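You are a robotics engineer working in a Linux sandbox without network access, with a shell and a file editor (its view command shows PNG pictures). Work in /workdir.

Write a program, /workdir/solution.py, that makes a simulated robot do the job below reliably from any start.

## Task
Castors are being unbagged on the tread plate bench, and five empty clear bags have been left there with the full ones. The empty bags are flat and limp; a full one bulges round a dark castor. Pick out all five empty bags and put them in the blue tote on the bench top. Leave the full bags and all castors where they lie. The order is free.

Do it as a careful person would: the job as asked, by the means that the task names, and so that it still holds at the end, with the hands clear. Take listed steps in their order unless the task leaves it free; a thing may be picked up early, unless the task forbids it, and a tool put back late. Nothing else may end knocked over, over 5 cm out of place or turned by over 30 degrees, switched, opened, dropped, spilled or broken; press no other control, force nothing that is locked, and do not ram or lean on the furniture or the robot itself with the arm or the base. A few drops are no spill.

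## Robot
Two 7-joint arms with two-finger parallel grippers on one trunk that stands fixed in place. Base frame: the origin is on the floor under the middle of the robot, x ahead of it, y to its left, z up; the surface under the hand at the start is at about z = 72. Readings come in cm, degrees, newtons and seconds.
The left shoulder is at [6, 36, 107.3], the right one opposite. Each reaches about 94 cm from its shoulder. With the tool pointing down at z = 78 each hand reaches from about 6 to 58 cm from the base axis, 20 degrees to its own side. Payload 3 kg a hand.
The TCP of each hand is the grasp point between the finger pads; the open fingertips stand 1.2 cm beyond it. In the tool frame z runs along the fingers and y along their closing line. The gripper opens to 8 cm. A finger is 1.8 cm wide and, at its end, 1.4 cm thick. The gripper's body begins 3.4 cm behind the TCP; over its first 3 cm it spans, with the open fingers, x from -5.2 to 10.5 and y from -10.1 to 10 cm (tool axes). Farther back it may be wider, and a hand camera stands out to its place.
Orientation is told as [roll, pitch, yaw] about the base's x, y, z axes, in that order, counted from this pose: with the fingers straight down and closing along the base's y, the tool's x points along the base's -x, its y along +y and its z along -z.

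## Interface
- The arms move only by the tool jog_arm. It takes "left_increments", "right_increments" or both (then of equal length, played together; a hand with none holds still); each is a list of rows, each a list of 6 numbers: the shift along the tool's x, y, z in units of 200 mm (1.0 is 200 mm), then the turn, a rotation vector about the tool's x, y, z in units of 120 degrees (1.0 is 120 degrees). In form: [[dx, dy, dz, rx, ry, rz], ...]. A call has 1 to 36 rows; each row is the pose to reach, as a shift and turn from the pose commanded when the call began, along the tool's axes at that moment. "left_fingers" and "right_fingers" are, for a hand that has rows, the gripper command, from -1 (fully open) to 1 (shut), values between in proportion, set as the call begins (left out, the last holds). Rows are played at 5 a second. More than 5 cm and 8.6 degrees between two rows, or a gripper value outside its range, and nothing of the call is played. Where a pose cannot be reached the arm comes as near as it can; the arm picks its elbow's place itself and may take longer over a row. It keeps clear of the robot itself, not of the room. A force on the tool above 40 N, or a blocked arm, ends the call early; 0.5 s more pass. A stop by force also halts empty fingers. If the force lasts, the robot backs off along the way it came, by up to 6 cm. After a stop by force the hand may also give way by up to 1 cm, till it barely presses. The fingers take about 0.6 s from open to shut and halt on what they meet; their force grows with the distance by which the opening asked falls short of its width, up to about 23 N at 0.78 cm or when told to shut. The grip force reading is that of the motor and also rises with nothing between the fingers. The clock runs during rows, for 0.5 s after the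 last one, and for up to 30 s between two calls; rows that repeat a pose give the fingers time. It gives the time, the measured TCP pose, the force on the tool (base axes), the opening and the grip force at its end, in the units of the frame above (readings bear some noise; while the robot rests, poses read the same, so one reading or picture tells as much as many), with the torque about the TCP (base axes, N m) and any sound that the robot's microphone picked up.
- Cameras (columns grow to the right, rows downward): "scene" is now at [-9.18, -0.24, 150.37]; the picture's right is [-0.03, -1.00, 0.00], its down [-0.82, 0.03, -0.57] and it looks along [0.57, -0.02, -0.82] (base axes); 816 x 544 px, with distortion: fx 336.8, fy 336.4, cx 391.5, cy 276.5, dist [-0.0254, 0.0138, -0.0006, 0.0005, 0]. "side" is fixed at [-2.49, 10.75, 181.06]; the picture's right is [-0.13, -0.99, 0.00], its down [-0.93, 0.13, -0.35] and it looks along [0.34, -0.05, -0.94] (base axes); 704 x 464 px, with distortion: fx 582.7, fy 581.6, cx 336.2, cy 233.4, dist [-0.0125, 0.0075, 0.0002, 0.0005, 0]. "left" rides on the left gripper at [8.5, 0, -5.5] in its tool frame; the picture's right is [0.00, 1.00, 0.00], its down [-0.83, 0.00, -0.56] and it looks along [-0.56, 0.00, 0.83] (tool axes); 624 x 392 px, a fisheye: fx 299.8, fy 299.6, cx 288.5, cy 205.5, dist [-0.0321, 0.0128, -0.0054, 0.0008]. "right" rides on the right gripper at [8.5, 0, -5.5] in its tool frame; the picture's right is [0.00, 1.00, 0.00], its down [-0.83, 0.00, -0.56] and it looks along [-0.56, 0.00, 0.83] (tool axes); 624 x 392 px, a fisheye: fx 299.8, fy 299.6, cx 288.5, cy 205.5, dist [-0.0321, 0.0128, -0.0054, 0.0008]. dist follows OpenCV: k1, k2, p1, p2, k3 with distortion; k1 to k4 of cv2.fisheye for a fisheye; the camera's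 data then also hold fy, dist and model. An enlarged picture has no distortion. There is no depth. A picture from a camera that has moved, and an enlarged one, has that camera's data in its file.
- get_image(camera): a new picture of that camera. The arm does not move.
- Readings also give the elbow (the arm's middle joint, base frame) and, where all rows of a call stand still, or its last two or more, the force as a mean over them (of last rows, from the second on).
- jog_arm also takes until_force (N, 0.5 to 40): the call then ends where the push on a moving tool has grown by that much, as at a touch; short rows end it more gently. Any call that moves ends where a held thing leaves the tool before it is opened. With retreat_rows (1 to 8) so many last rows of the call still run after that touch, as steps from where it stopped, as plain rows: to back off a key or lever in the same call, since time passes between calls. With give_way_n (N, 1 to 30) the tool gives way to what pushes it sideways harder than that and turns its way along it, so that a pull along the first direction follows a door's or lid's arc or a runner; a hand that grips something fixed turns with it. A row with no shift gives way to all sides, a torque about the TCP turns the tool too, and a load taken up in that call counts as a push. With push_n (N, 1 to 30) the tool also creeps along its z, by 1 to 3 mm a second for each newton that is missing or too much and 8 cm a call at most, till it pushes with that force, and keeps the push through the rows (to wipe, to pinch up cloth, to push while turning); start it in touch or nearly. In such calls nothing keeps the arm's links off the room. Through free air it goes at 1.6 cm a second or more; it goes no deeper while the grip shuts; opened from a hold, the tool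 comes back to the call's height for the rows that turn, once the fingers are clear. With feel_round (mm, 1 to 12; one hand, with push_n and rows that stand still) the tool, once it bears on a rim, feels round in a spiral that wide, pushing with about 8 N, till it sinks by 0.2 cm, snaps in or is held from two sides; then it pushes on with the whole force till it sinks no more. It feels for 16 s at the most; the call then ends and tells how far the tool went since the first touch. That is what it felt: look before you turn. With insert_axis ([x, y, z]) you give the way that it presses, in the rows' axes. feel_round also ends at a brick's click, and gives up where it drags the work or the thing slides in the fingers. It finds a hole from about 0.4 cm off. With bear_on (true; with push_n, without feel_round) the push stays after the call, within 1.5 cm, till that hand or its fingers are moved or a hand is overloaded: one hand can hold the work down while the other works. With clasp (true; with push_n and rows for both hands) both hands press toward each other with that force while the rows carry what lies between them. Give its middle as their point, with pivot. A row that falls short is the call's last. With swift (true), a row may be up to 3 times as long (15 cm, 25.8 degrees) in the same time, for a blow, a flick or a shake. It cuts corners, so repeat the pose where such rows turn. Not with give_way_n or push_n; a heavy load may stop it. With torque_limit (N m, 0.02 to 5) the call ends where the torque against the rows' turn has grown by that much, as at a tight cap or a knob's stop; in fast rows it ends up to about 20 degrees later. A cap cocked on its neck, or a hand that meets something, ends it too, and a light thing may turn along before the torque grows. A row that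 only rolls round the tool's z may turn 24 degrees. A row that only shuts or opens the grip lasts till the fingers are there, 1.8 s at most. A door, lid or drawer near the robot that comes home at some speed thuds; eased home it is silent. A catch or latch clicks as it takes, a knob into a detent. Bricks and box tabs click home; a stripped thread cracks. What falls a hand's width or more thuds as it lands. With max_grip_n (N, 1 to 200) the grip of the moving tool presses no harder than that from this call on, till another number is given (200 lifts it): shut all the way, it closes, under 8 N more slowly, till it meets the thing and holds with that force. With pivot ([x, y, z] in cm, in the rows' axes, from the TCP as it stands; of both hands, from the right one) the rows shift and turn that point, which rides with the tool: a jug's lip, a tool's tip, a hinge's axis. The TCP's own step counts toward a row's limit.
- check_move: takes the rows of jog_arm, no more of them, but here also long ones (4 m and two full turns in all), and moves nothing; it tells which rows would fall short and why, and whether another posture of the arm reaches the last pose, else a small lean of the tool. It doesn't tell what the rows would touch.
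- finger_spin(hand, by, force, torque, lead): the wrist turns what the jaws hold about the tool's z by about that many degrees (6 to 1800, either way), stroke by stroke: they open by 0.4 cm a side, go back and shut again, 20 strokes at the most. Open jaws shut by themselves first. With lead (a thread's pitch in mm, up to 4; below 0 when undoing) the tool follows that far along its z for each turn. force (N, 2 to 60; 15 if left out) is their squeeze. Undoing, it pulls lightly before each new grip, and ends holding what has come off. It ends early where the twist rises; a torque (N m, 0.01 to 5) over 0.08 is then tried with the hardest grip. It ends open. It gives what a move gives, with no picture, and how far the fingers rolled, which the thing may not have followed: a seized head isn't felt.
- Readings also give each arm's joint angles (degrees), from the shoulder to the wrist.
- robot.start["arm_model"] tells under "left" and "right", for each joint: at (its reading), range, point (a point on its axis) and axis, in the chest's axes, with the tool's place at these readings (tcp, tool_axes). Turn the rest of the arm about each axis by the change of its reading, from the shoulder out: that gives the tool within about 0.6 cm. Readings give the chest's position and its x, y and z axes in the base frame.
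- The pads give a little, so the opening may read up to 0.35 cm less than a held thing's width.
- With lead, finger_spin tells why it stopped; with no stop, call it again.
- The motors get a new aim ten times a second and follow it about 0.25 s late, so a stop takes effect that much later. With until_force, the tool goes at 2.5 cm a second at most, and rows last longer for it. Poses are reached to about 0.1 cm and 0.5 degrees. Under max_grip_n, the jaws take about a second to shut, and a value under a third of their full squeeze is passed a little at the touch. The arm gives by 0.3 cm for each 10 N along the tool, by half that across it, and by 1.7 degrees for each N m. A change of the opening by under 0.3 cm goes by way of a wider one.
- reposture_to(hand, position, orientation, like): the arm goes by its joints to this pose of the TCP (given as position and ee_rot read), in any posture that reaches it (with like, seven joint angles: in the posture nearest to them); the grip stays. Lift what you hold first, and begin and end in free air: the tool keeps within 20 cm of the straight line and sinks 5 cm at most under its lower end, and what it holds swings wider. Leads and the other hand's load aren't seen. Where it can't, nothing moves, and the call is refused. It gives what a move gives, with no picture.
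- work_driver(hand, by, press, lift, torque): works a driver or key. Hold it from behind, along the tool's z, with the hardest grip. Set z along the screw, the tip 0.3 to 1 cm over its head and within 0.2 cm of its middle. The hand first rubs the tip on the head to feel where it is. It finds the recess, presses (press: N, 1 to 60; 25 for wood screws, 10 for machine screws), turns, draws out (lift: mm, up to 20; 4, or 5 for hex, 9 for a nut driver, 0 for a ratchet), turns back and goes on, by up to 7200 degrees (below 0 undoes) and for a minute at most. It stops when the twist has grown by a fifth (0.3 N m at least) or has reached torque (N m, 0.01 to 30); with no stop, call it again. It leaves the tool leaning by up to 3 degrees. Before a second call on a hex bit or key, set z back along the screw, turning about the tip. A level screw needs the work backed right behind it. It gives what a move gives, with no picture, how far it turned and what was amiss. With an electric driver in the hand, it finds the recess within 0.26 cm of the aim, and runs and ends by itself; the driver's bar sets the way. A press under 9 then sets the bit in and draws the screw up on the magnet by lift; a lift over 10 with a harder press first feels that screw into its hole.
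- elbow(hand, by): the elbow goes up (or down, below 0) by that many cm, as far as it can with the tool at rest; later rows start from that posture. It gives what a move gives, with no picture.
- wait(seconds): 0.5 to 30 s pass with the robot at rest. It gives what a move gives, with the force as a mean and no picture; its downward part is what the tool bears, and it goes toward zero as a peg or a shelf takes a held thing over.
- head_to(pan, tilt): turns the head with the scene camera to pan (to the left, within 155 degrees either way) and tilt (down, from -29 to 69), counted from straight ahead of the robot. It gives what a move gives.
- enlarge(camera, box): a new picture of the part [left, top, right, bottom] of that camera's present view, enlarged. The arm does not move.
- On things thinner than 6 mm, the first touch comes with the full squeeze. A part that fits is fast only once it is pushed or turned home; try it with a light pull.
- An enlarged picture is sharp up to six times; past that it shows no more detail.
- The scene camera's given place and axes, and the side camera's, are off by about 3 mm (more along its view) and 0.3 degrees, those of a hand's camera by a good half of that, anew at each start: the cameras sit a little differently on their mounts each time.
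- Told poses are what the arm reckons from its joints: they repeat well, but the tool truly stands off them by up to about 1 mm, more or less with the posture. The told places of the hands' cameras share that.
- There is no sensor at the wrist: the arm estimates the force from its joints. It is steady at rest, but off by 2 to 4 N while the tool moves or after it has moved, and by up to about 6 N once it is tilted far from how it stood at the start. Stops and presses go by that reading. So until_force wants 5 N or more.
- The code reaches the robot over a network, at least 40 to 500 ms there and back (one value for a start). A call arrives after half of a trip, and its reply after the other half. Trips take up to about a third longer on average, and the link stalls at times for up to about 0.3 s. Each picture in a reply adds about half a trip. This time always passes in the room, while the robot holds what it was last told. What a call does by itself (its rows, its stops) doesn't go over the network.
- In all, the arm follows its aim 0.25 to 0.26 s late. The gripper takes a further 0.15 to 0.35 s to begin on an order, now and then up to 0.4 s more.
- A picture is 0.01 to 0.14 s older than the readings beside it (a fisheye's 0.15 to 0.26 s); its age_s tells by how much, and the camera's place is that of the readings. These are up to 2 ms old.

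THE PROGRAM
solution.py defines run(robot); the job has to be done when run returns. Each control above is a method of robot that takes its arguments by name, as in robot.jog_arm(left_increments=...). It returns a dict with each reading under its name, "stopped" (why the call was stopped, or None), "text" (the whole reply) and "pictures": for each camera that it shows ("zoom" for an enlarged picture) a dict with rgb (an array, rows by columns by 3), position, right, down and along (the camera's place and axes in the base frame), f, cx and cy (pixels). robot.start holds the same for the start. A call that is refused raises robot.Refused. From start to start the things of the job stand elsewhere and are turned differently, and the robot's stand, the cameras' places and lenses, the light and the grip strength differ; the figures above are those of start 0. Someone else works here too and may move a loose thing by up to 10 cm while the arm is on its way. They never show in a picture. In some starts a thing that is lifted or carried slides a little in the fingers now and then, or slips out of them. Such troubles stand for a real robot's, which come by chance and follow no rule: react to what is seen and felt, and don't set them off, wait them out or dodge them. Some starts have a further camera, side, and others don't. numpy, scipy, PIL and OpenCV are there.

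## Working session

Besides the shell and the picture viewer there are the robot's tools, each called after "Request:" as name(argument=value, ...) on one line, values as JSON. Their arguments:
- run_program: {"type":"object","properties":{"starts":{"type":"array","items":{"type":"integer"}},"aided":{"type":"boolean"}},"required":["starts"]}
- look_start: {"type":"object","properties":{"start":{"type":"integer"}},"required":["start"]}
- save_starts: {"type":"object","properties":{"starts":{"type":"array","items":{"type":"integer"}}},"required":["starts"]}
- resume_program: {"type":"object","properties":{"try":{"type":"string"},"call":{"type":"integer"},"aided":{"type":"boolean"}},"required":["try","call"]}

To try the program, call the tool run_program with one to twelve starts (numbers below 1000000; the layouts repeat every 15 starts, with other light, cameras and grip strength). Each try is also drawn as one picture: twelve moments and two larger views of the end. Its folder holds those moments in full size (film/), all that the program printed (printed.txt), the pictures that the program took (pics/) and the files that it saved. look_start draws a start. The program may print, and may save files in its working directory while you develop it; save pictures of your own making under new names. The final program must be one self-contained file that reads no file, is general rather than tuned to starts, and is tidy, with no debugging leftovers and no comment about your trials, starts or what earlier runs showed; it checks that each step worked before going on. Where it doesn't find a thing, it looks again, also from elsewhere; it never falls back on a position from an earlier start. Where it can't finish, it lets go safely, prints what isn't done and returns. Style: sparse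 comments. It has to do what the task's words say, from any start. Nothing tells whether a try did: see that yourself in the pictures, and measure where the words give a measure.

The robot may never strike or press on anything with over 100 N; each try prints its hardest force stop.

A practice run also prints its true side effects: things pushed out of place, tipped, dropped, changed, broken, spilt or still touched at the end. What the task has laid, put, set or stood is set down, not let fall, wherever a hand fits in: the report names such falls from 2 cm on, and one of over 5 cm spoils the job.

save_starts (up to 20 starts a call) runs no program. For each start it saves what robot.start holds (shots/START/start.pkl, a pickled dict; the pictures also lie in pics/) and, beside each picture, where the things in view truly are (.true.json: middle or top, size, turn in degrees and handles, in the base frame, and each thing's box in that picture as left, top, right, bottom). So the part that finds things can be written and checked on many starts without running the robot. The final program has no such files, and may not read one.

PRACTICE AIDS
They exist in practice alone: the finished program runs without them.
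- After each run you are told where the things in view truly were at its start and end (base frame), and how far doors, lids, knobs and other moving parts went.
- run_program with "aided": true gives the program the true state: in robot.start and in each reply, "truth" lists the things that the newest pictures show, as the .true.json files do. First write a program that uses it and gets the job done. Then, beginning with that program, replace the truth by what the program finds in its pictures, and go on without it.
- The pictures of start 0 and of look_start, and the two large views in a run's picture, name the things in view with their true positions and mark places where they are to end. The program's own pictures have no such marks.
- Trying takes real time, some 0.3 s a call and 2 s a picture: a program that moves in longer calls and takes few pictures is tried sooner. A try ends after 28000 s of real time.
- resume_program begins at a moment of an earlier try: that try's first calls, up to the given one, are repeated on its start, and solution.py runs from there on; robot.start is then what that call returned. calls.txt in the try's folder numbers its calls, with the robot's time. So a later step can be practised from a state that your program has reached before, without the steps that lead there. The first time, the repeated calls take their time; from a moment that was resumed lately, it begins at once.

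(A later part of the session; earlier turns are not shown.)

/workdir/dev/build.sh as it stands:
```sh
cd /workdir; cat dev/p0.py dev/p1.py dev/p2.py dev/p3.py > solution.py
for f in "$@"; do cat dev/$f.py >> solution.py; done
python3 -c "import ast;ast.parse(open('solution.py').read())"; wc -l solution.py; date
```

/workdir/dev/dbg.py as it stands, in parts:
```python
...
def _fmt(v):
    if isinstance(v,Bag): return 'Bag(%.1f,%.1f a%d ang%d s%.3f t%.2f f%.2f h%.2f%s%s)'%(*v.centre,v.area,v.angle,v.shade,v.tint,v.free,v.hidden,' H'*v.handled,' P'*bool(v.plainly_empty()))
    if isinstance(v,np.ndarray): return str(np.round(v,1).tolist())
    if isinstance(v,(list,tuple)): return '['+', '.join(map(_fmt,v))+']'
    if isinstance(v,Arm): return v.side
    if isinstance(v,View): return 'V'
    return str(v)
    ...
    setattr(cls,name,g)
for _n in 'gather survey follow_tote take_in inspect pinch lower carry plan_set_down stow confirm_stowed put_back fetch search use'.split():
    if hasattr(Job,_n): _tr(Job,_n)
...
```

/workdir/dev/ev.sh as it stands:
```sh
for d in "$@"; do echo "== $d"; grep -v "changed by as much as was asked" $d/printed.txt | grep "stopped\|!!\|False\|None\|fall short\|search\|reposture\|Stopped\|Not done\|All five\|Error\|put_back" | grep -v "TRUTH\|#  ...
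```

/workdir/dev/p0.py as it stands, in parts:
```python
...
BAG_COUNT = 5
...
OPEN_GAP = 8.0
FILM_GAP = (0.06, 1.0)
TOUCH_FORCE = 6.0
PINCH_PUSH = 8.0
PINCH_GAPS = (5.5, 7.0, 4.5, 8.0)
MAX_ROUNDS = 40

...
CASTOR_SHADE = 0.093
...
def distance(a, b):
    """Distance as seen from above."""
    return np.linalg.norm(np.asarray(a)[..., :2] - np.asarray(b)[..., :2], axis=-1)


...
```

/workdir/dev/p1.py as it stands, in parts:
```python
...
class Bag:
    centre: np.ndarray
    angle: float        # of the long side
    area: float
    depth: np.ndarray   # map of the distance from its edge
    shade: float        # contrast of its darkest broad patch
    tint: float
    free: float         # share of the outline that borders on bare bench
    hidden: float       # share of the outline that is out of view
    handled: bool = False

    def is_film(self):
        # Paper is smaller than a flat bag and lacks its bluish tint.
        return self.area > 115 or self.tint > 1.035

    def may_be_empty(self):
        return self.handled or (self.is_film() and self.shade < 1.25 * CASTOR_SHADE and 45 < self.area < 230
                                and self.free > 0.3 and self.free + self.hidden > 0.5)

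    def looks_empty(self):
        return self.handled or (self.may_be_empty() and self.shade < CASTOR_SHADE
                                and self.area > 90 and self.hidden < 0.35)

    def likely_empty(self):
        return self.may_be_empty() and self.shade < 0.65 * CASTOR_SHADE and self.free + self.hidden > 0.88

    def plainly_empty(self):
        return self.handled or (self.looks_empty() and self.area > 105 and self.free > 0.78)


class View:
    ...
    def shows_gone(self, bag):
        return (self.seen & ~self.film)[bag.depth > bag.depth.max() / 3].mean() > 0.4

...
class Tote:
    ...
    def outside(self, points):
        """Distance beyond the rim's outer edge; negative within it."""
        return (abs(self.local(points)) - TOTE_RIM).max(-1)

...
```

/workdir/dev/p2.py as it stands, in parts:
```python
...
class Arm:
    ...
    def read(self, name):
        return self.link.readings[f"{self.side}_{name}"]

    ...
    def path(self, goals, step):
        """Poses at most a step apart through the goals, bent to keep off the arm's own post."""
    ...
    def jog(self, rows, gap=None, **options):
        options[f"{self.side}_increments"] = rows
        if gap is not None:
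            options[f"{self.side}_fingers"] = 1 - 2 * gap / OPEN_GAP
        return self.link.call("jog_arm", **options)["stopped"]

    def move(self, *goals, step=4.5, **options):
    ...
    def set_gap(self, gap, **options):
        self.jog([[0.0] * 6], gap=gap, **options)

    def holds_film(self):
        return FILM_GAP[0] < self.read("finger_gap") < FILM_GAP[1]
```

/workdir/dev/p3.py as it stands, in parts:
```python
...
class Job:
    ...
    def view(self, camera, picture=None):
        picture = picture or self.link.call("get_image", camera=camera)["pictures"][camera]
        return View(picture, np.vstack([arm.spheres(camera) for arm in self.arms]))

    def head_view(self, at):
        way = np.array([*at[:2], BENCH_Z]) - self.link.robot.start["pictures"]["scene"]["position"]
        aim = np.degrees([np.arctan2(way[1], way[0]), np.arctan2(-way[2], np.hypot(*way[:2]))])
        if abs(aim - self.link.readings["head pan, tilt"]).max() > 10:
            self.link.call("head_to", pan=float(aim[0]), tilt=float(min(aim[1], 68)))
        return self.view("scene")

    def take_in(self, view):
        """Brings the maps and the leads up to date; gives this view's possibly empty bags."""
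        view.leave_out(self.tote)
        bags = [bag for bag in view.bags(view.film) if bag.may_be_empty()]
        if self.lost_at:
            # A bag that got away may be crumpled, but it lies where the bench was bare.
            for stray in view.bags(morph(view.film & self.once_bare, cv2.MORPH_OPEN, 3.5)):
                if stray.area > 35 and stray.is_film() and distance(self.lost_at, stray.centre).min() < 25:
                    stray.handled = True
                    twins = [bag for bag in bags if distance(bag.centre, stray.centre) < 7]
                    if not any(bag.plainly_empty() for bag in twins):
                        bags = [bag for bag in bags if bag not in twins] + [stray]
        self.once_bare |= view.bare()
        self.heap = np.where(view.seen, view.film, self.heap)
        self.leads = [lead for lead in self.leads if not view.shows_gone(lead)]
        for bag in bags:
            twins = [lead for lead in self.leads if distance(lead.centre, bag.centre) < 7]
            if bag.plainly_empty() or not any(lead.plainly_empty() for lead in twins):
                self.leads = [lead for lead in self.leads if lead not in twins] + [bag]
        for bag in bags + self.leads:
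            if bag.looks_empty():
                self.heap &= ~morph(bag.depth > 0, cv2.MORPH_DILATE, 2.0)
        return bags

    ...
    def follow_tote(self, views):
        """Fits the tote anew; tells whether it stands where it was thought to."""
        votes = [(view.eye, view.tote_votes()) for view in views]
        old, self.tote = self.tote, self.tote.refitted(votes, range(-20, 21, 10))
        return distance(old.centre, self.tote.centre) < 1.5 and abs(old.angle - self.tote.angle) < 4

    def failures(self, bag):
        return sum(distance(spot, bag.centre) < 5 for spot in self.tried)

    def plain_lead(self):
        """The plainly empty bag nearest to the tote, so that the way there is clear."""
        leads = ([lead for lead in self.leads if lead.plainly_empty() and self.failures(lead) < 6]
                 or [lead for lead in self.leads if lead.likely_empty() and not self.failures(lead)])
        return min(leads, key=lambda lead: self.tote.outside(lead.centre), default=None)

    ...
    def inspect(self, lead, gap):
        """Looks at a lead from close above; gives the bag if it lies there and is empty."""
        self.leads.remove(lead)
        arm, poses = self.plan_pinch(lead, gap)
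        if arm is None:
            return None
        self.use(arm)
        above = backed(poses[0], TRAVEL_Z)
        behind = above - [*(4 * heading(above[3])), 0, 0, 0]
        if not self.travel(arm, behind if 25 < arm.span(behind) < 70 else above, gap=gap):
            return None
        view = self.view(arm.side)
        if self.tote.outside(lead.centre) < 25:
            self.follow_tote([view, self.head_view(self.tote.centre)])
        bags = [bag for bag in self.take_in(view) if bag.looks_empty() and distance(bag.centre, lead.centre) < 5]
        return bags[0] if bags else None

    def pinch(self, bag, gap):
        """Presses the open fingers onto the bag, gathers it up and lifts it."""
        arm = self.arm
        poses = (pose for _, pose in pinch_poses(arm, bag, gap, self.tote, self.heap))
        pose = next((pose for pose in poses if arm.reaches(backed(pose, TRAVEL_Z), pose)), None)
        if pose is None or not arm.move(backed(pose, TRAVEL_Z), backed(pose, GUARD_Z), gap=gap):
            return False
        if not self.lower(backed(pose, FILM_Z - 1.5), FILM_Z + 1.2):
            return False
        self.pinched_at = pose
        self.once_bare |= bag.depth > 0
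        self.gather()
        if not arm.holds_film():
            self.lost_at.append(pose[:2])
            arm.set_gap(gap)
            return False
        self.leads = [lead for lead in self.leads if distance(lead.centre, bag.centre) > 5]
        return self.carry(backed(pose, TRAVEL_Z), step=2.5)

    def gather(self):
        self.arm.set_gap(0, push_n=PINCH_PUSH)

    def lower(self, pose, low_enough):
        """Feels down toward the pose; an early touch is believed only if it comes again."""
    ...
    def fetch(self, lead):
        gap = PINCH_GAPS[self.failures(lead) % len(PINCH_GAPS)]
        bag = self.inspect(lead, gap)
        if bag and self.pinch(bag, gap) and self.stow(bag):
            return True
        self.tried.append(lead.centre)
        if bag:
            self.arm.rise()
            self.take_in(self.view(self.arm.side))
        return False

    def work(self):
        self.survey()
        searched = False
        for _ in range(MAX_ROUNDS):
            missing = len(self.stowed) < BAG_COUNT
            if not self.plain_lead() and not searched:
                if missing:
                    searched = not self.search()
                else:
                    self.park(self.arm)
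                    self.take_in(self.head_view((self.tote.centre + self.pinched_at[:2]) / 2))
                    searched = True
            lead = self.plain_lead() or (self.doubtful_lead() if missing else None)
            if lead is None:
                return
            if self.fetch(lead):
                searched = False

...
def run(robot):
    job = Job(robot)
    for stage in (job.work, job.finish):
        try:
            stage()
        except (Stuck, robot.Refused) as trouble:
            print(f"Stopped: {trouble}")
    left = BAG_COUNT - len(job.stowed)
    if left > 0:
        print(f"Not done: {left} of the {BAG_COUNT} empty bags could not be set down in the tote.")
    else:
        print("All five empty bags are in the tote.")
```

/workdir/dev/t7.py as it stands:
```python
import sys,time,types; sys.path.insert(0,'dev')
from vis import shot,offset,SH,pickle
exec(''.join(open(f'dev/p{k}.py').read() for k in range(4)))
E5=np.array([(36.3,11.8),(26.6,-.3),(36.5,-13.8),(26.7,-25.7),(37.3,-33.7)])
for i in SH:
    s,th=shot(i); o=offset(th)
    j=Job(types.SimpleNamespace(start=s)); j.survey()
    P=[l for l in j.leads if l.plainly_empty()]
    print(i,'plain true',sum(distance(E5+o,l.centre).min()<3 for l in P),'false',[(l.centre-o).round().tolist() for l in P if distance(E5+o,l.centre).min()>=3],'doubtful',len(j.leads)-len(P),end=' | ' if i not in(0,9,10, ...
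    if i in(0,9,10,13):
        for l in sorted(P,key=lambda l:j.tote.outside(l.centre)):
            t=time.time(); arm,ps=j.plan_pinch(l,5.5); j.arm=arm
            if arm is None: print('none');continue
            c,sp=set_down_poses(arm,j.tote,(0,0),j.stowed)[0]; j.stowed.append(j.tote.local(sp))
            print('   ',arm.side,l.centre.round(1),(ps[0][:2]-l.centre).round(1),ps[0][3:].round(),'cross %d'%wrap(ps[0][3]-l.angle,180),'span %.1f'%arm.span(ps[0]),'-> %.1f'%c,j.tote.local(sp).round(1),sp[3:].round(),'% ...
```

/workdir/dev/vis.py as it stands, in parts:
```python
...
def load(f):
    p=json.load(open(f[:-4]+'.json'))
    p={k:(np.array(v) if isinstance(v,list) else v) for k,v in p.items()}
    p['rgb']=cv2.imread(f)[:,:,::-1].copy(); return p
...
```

View /workdir/dev/g.png

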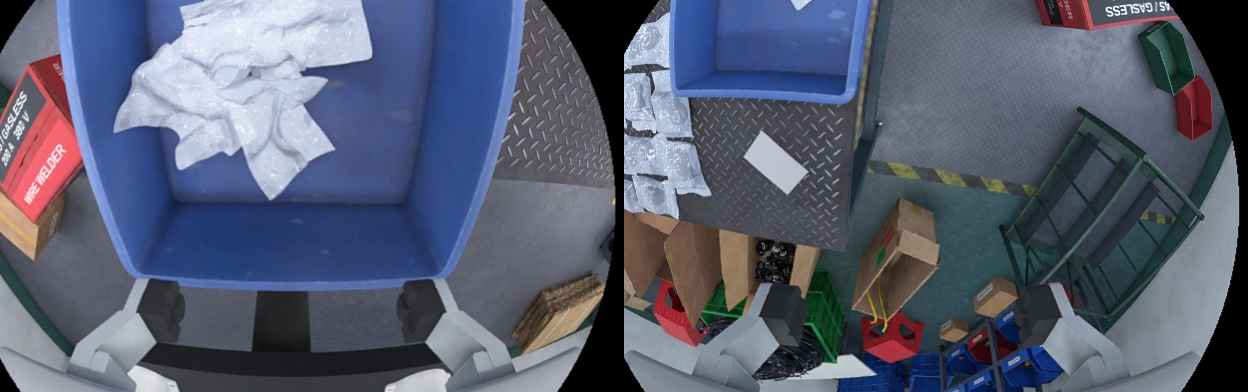

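```bash
cd /workdir && cat > dev/sub.py <<'E'
def sub(f,a,b):
    f='/workdir/dev/'+f+'.py'; s=open(f).read(); assert s.count(a)==1,(f,a,s.count(a)); open(f,'w').write(s.replace(a,b))
E
python3 - <<'E'
import sys; sys.path.insert(0,'dev')
from sub import sub
sub('p1','''    tint: float
''','''    tint: float
    contrast: float     # its brightness against the bench around it
''')
sub('p1','''tint=own[1] / own[0] * around[0] / around[1],''','''tint=own[1] / own[0] * around[0] / around[1], contrast=own[0] / around[0],''')
E
python3 dev/t9.py runs/007_* runs/006_* > dev/o.txt; python3 - <<'E'
import pickle,numpy as np,cv2,glob
R=pickle.load(open('/workdir/dev/rec2.pkl','rb'))
for kind in('paper','E','other'):
  for near in (True,False):
    S=[r[6] for r in R if r[3]==kind and (r[5]<36)==near and r[6]['area']>45 and r[6]['free']>.3 and r[6]['shade']<.116]
    if S: print(kind,near,len(S),*[k+str(np.percentile([b[k] for b in S],[0,2,50,98,100]).round(3).tolist()) for k in('contrast','tint')])
for r in R:
    b=r[6]
    if (r[3]=='other' and r[7]) or (r[3]=='E' and b['area']>90 and b['tint']<1.04): print(r[:4],r[4].round(),'d%d a%d s%.3f t%.3f c%.2f f%.2f h%.2f'%(r[5],b['area'],b['shade'],b['tint'],b['contrast'],b['free'],b['hidden']))
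E
```

```text
paper True 2 contrast[2.473, 2.476, 2.567, 2.658, 2.662] tint[1.011, 1.011, 1.012, 1.013, 1.013]
paper False 91 contrast[2.35, 2.532, 2.66, 2.808, 2.915] tint[0.977, 0.985, 1.003, 1.026, 1.048]
E True 144 contrast[2.101, 2.161, 2.442, 2.764, 2.908] tint[1.025, 1.037, 1.087, 1.101, 1.105]
E False 356 contrast[2.106, 2.142, 2.503, 2.84, 2.968] tint[0.981, 1.041, 1.079, 1.097, 1.104]
other True 2 contrast[2.395, 2.395, 2.4, 2.404, 2.404] tint[1.076, 1.076, 1.077, 1.079, 1.079]
other False 44 contrast[1.074, 1.084, 2.293, 4.433, 4.861] tint[0.653, 0.686, 0.935, 1.104, 1.112]
(1, 49, 'right', 'other') [ 31. -22.] d29 a57 s0.017 t1.079 c2.40 f0.40 h0.29
(1, 60, 'right', 'other') [ 31. -22.] d29 a57 s0.010 t1.076 c2.40 f0.40 h0.29
(24, 0, 'right', 'other') [ 58. -82.] d66 a125 s0.089 t0.945 c1.97 f0.65 h0.00
(3, 0, 'left', 'E') [ 38. -34.] d72 a135 s0.063 t1.038 c2.30 f0.97 h0.00
(3, 3, 'left', 'E') [ 37. -14.] d38 a127 s0.031 t1.015 c2.30 f0.89 h0.00
(3, 3, 'left', 'E') [ 38. -33.] d53 a125 s0.014 t0.981 c2.17 f0.66 h0.27
(3, 3, 'left', 'E') [27. -0.] d30 a137 s0.020 t1.037 c2.25 f0.89 h0.11
(3, 3, 'left', 'E') [36. 12.] d29 a130 s0.030 t1.025 c2.48 f1.00 h0.00
(3, 3, 'left', 'E') [ 27. -24.] d45 a122 s0.024 t1.012 c2.19 f0.62 h0.25
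(3, 43, 'left', 'E') [ 27. -25.] d34 a140 s0.029 t1.037 c2.40 f0.88 h0.00
(3, 52, 'left', 'other') [85. 58.] d49 a132 s0.068 t0.770 c3.11 f0.45 h0.53
(3, 79, 'left', 'E') [ 37. -33.] d30 a125 s0.057 t1.031 c2.41 f0.90 h0.00
(4, 0, 'left', 'other') [ 34. 154.] d104 a125 s0.053 t0.896 c1.78 f0.30 h0.37
(4, 20, 'right', 'other') [38. 73.] d48 a132 s0.115 t1.103 c1.45 f0.56 h0.30
(4, 20, 'right', 'other') [-4. 51.] d47 a102 s0.031 t1.044 c2.81 f0.55 h0.20
(5, 15, 'right', 'other') [48. 76.] d54 a130 s0.073 t0.908 c4.17 f0.36 h0.60
(6, 63, 'left', 'other') [93. 66.] d58 a127 s0.084 t1.112 c2.89 f0.39 h0.29
(10, 0, 'left', 'E') [ 36. -14.] d90 a119 s0.085 t1.030 c2.23 f0.78 h0.21
(10, 23, 'right', 'other') [  4. -27.] d45 a164 s0.064 t1.003 c1.13 f0.64 h0.21
(10, 100, 'right', 'other') [ 15. -13.] d61 a120 s0.043 t0.993 c1.09 f0.72 h0.23
(13, 0, 'left', 'other') [ 30. -20.] d59 a61 s0.027 t1.065 c2.13 f0.43 h0.34
(2, 97, 'left', 'other') [47. 90.] d55 a156 s0.047 t1.008 c1.14 f0.95 h0.00
```

```bash
cd /workdir && cat runs/00[567]_*/printed.txt | grep -o "gap -\?0\.[0-9]*" | sort | uniq -c | sort -k3 -n | awk '{printf "%s:%s ",$3,$1}'; echo; grep -A8 "VARIANT D lean -8 gap 0.07" runs/007_start8/printed.txt | cut -c1-160;  grep -A6 "VARIANT B lean -8 gap 0.0" runs/007_start1/printed.txt | cut -c1-160; grep -B2 "VARIANT B lean -8 gap 0.0" runs/007_start1/printed.txt | cut -c1-160
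```

```text
0.0:10 0.07:6 0.11:5 0.14:5 0.15:13 0.16:91 0.17:27 0.18:186 0.19:41 0.2:26 0.21:3 0.52:1 
VARIANT D lean -8 gap 0.07 0.1 z 73.76 
# gather [] -> None 
 48 jog_arm {'left': 10} (7s) t99.2 [39.69, 36.98, 95.03] [0.0, 7.9, 15.4] F[-3.1, -2.1, 0.5] gap 0.07/0.1 
# carry [[39.8, 36.9, 95.0, 15.2, -8.0]] -> True 
# pinch [Bag(36.8,36.1 a140 ang75 s0.039 t1.08 f0.90 h0.00 P), 5.5] -> True 
 49 check_move {'left': 8} (0s) every row is in reach
# plan_set_down [[0.0, 0.0]] -> [41.1, 92.2, 74.8, 93.1, 0.0] 
 50 jog_arm {'left': 19} (6s) t104.0 [41.42, 92.11, 94.92] [0.1, 0.1, 92.9] F[-2.6, -0.5, 0.9] gap 0.07/0.1 
# carry [[37.0, 86.0, 95.0, 93.1, 0.0], [41.1, 92.2, 95.0, 93.1, 0.0]] -> True 
VARIANT B lean -8 gap 0.0 0.1 z 73.59 
# gather [] -> None 
 58 jog_arm {'right': 1, 'right_fingers': -0.75} (6s) t132.0 [36.85, -24.23, 73.59] [-0.1, 7.9, 21.0] F[-0.5, 0.0, -1.3] gap 6.95/0.0 
# pinch [Bag(36.8,-24.3 a128 ang73 s0.040 t1.09 f0.89 h0.00 P), 7.0] -> False 
 59 jog_arm {'right': 9} (5s) t134.6 [39.62, -23.15, 94.99] [-0.2, 7.8, 21.0] F[0.5, 0.6, -1.3] gap 6.95/0.0 
 60 get_image {'camera': 'right'} (2s)
# take_in [V] -> [Bag(37.0,-23.7 a118 ang71 s0.053 t1.09 f0.89 h0.00 P), Bag(37.2,-43.3 a119 ang90 s0.058 t1.06 f0.88 h0.00 P), Bag(31.0,-32.2 a57 ang44 s0.010 
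 56 jog_arm {'right': 1} (3s) t124.6 [36.85, -24.23, 73.6] [-0.1, 7.9, 21.0] F[-0.6, 0.1, -1.4] gap 6.96/0.1 
 57 jog_arm {'right': 1, 'right_fingers': 1.0} (16s) t130.4 [36.85, -24.23, 73.59] [-0.1, 7.9, 21.0] F[-0.8, 0.5, -1.3] gap 0.0/0.1 
VARIANT B lean -8 gap 0.0 0.1 z 73.59 
```

```bash
cd /workdir && grep -B1 "VARIANT.*gap 0.[12][0-9]* [3-5]\.[0-9] " runs/007_*/printed.txt | grep jog | cut -c1-200; cat > solution.py <<'E'
def run(robot):
    s=[h for h in('left','right') if robot.start[h+'_finger_gap']<1][0]
    def go(name,rows=[[0]*6],**k):
        r=robot.jog_arm(**{s+'_increments':rows},**{(s+'_fingers' if a=='f' else a):b for a,b in k.items()})
        print(name,r['time_s'],r[s+'_finger_gap'],r[s+'_grip_force'],r[s+'_position'],r['stopped'])
    go('again',f=1)
    go('again 5 rows',[[0]*6]*5,f=1)
    go('lift with f',[[0,0,-.01,0,0,0],[0,0,-.02,0,0,0],[0,0,-.03,0,0,0]],f=1)
    go('again',f=1)
    go('max20',f=1,max_grip_n=20)
    go('max200',f=1,max_grip_n=200)
    go('lift',[[0,0,-.1,0,0,0],[0,0,-.2,0,0,0]])
E
```

```text
runs/007_start2/printed.txt- 67 jog_arm {'right': 1, 'right_fingers': 1.0} (23s) t141.4 [41.62, -28.51, 73.38] [-0.1, -0.1, 26.9] F[-0.2, 0.0, 1.7] gap 0.2/3.4 
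runs/007_start4/printed.txt- 10 jog_arm {'push_n': 5, 'right': 1, 'right_fingers': 1.0} (35s) t27.6 [71.96, -33.21, 73.37] [-0.1, -0.1, 62.5] F[2.6, -1.4, 5.2] gap 0.19/3.9 
runs/007_start5/printed.txt- 83 jog_arm {'right': 1, 'right_fingers': 1.0} (17s) t200.8 [41.9, -48.14, 73.47] [0.1, 0.2, -33.8] F[0.6, -0.1, 0.5] gap 0.18/4.8 
runs/007_start6/printed.txt- 59 jog_arm {'left': 1, 'left_fingers': 1.0} (21s) t125.9 [24.11, 51.22, 73.64] [-0.1, 30.3, 70.1] F[0.7, -1.3, 2.7] gap 0.19/5.9 
```

Request:
resume_program(try="runs/007_start4", call=10)

```text
start 4: the program ran to its end; ended at 37 s after 7 calls; force stops 0; side effects: empty bag is still touched; picture: runs/008_start4/film.png
truly, at the start (base frame, cm): leftmost empty polythene bag of the heap middle [71.3, -33.2, 73.0]; blue tote middle [68.6, -7.0, 78.0], turned -90.0 degrees; empty polythene bag middle [61.6, -45.3, 72.9]; empty polythene bag middle [71.5, -58.8, 73.0]; empty polythene bag middle [61.7, -70.7, 72.9]; frontmost empty polythene bag of the heap middle [72.3, -78.7, 73.1]
truly, at the end (base frame, cm): leftmost empty polythene bag of the heap middle [71.4, -33.0, 77.4]; blue tote middle [68.6, -7.0, 78.0], turned -90.0 degrees; empty polythene bag middle [61.6, -45.3, 72.9]; empty polythene bag middle [71.5, -58.8, 73.0]; empty polythene bag middle [61.7, -70.7, 72.9]; frontmost empty polythene bag of the heap middle [72.3, -78.7, 73.1]; castor wheel middle [87.0, -37.2, 73.6], turned to -0.1 degrees (shut 0.0, open 360.0); front left full polythene bag of the heap middle [88.0, -36.7, 74.1]; castor fork middle [87.8, -39.1, 74.0], turned to -1.6 degrees (shut 0.0, open 360.0); castor out of the front left bag of the heap middle [88.1, -41.0, 74.5], turned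 176.0 degrees; tool drawer middle [69.2, -28.0, 59.9], slid to 0.0 (shut 0.0, open 34.0); bagged castor middle [86.0, -49.6, 74.5], turned -5.0 degrees; castor fork middle [86.3, -51.5, 74.0], turned to -1.2 degrees (shut 0.0, open 360.0); full polythene bag middle [86.4, -51.1, 74.0]; castor wheel middle [87.0, -53.4, 73.6], turned to -0.0 degrees (shut 0.0, open 360.0); bagged castor middle [99.8, -30.8, 74.5], turned 92.0 degrees
truly, parts that move: castor wheel turns from 0 (shut) to 360 (open) degrees: -0.1 at the start, -0.1 to -0.1 on the way, -0.1 at the end; castor fork turns from 0 (shut) to 360 (open) degrees: -1.6 at the start, -1.6 to -1.6 on the way, -1.6 at the end; castor fork turns from 0 (shut) to 360 (open) degrees: -1.2 at the start, -1.2 to -1.2 on the way, -1.2 at the end; castor wheel turns from 0 (shut) to 360 (open) degrees: -0 at the start, -0 to -0 on the way, -0 at the end; tool drawer slides from 0 (shut) to 340 (open) mm: 0 at the start, 0 to 0 on the way, 0 at the end; castor wheel turns from 0 (shut) to 360 (open) degrees: -0.4 at the start, -0.4 to -0.4 on the way, -0.4 at the end
again 28.6 0.19 4.4 [71.96, -33.22, 73.35] None
again 5 rows 30.3 0.19 4.1 [71.96, -33.22, 73.35] None
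lift with f 31.8 0.19 4.4 [71.99, -33.25, 73.91] None
again 32.8 0.19 4.1 [72.0, -33.24, 73.92] None
max20 34.3 0.17 24.0 [71.99, -33.24, 73.92] None
max200 35.3 0.17 24.3 [71.99, -33.24, 73.92] None
lift 36.5 0.17 24.1 [71.96, -33.21, 77.88] None
```

```bash
cd /workdir && cat > solution.py <<'E'
def run(robot):
    s=[h for h in('left','right') if robot.start[h+'_finger_gap']<1][0]
    def go(name,rows=[[0]*6],**k):
        r=robot.jog_arm(**{s+'_increments':rows},**{(s+'_fingers' if a=='f' else a):b for a,b in k.items()})
        print(name,r['time_s'],r[s+'_finger_gap'],r[s+'_grip_force'],r[s+'_position'],r['stopped'])
    go('max200',f=1,max_grip_n=200)
    go('max60',f=1,max_grip_n=60)
    go('max20',f=1,max_grip_n=20)
E
```

```text
(no output)
```

Request:
resume_program(try="runs/007_start4", call=10)

```text
start 4: the program ran to its end; ended at 31 s after 3 calls; force stops 0; side effects: empty bag is still touched; picture: runs/009_start4/film.png
truly, at the start (base frame, cm): leftmost empty polythene bag of the heap middle [71.3, -33.2, 73.0]; blue tote middle [68.6, -7.0, 78.0], turned -90.0 degrees; empty polythene bag middle [61.6, -45.3, 72.9]; empty polythene bag middle [71.5, -58.8, 73.0]; empty polythene bag middle [61.7, -70.7, 72.9]; frontmost empty polythene bag of the heap middle [72.3, -78.7, 73.1]
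truly, at the end (base frame, cm): leftmost empty polythene bag of the heap middle [71.4, -33.1, 73.3]; blue tote middle [68.6, -7.0, 78.0], turned -90.0 degrees; empty polythene bag middle [61.6, -45.3, 72.9]; empty polythene bag middle [71.5, -58.8, 73.0]; empty polythene bag middle [61.7, -70.7, 72.9]; frontmost empty polythene bag of the heap middle [72.3, -78.7, 73.1]; tool drawer middle [69.2, -28.0, 59.9], slid to 0.0 (shut 0.0, open 34.0); castor wheel middle [87.0, -37.2, 73.6], turned to -0.1 degrees (shut 0.0, open 360.0); front left full polythene bag of the heap middle [88.0, -36.7, 74.1]; castor fork middle [87.8, -39.1, 74.0], turned to -1.6 degrees (shut 0.0, open 360.0); castor out of the front left bag of the heap middle [88.1, -41.0, 74.5], turned 176.0 degrees; bagged castor middle [86.0, -49.6, 74.5], turned -5.0 degrees; castor fork middle [86.3, -51.5, 74.0], turned to -1.2 degrees (shut 0.0, open 360.0); full polythene bag middle [86.4, -51.1, 74.0]; castor wheel middle [87.0, -53.4, 73.6], turned to -0.0 degrees (shut 0.0, open 360.0); bagged castor middle [99.8, -30.8, 74.5], turned 92.0 degrees
truly, parts that move: tool drawer slides from 0 (shut) to 340 (open) mm: 0 at the start, 0 to 0 on the way, 0 at the end; castor wheel turns from 0 (shut) to 360 (open) degrees: -0.1 at the start, -0.1 to -0.1 on the way, -0.1 at the end; castor fork turns from 0 (shut) to 360 (open) degrees: -1.6 at the start, -1.6 to -1.6 on the way, -1.6 at the end; castor fork turns from 0 (shut) to 360 (open) degrees: -1.2 at the start, -1.2 to -1.2 on the way, -1.2 at the end; castor wheel turns from 0 (shut) to 360 (open) degrees: -0 at the start, -0 to -0 on the way, -0 at the end
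max200 28.6 0.19 4.4 [71.96, -33.22, 73.35] None
max60 29.5 0.19 4.1 [71.96, -33.22, 73.35] None
max20 31.0 0.17 23.9 [71.96, -33.22, 73.38] None
```

```bash
cd /workdir && python3 - <<'E'
import sys; sys.path.insert(0,'dev')
from sub import sub
sub('p0','''FILM_GAP = (0.06, 1.0)
TOUCH_FORCE = 6.0
PINCH_PUSH = 8.0
PINCH_GAPS = (5.5, 7.0, 4.5, 8.0)
''','''FILM_GAP = (0.04, 1.0)
FOLD_GAP = 0.1
TOUCH_FORCE = 6.0
FIRM_GRIP, ANY_GRIP = 12, 200
PINCHES = ((5.5, 0), (5.5, 5), (7.0, 5), (4.5, 8), (8.0, 8))  # opening and push, attempt by attempt
''')
sub('p1','''        # Paper is smaller than a flat bag and lacks its bluish tint.
        return self.area > 115 or self.tint > 1.035
''','''        # Paper is smaller than a flat bag and lacks its bluish tint.
        return self.contrast > 1.6 and (0.96 if self.area > 112 else 1.052) < self.tint < 1.2
''')
sub('p1','''        return self.handled or (self.is_film() and self.shade < 1.25 * CASTOR_SHADE and 45 < self.area < 230
                                and self.free > 0.3 and self.free + self.hidden > 0.5)

    def looks_empty(self):
        return self.handled or (self.may_be_empty() and self.shade < CASTOR_SHADE
                                and self.area > 90 and self.hidden < 0.35)
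''','''        apart = self.free > 0.3 and self.free + self.hidden > 0.5
        return self.is_film() and self.shade < 1.25 * CASTOR_SHADE and 40 < self.area < 230 and (apart or self.strayed)

    def looks_empty(self):
        return self.may_be_empty() and (self.strayed or (self.shade < CASTOR_SHADE and self.area > 90
                                                         and self.hidden < 0.35))
''')
sub('p1','''        return self.handled or (self.looks_empty() and self.area > 105 and self.free > 0.78)''',
'''        return self.looks_empty() and (self.strayed or (self.area > 105 and self.free > 0.78))''')
sub('p1','handled: bool','strayed: bool')
sub('p2','''            options[f"{self.side}_fingers"] = 1 - 2 * gap / OPEN_GAP
''','''            options[f"{self.side}_fingers"] = 1 - 2 * gap / OPEN_GAP
            options.setdefault("max_grip_n", ANY_GRIP)
''')
sub('p2','''    def holds_film(self):''','''    def gather(self, push):
        """Shuts the fingers on the film under them; tells whether they have a fold of it."""
        self.set_gap(0, **({"push_n": push} if push else {}))
        self.jog([[0, 0, -0.02, 0, 0, 0]])
        if self.read("grip_force") < 0.7 * FIRM_GRIP or not self.holds_film():
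            self.set_gap(0, max_grip_n=FIRM_GRIP)
        return FOLD_GAP < self.read("finger_gap") < FILM_GAP[1]

    def holds_film(self):''')
sub('p3','''                if stray.area > 35 and stray.is_film() and distance(self.lost_at, stray.centre).min() < 25:
                    stray.handled = True
''','''                stray.strayed = True
                if stray.may_be_empty() and distance(self.lost_at, stray.centre).min() < 25:
''')
sub('p3','''    def gather(self):
        self.arm.set_gap(0, push_n=PINCH_PUSH)

''','')
sub('p3','''        self.gather()
        if not arm.holds_film():
''','''        if not arm.gather(push):
''')
sub('p3','def pinch(self, bag, gap):','def pinch(self, bag, gap, push):')
sub('p3','''        gap = PINCH_GAPS[self.failures(lead) % len(PINCH_GAPS)]''','''        gap, push = PINCHES[self.failures(lead) % len(PINCHES)]''')
sub('p3','self.pinch(bag, gap) and','self.pinch(bag, gap, push) and')
sub('p3','''        view = self.view(arm.side)
        if self.tote.outside(lead.centre) < 25:
            self.follow_tote([view, self.head_view(self.tote.centre)])
''','''        view = self.view(arm.side)
        if self.tote.outside(lead.centre) < 25:
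            self.follow_tote([view, self.head_view(self.tote.centre)])
        if lead.plainly_empty() and view.shows_gone(lead):
            self.lost_at.append(lead.centre)
''')
sub('p3','''        leads = ([lead for lead in self.leads if lead.plainly_empty() and self.failures(lead) < 6]
                 or [lead for lead in self.leads if lead.likely_empty() and not self.failures(lead)])
''','''        leads = [lead for lead in self.leads if lead.plainly_empty() and self.failures(lead) < 6]
        if not leads and self.missing():
            leads = [lead for lead in self.leads if lead.likely_empty() and not self.failures(lead)]
''')
sub('p3','''    def failures(self, bag):''','''    def missing(self):
        return max(BAG_COUNT - len(self.stowed), 0)

    def failures(self, bag):''')
sub('p3','''            missing = len(self.stowed) < BAG_COUNT
''','')
sub('p3','                if missing:','                if self.missing():')
sub('p3','if missing else None','if self.missing() else None')
sub('p3','''    left = BAG_COUNT - len(job.stowed)
    if left > 0:
        print(f"Not done: {left} of''','''    if job.missing():
        print(f"Not done: {job.missing()} of''')
sub('dbg',"v.handled","v.strayed")
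sub('dbg',"'gather survey","'survey")
E
sed -i 's/"TRUTH\\|# survey/"TRUTH\\|# put_back \\[\\] -> None\\|# survey/' dev/ev.sh; sh dev/build.sh dbg;  python3 dev/t7.py 2>&1 | grep -v "^   " | grep -o "true . false \[[^d]*" | sort | uniq -c
```

```text
879 solution.py
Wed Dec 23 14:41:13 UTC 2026
      1 true 1 false [] 
      2 true 3 false [] 
     12 true 4 false [] 
     20 true 5 false [] 
```

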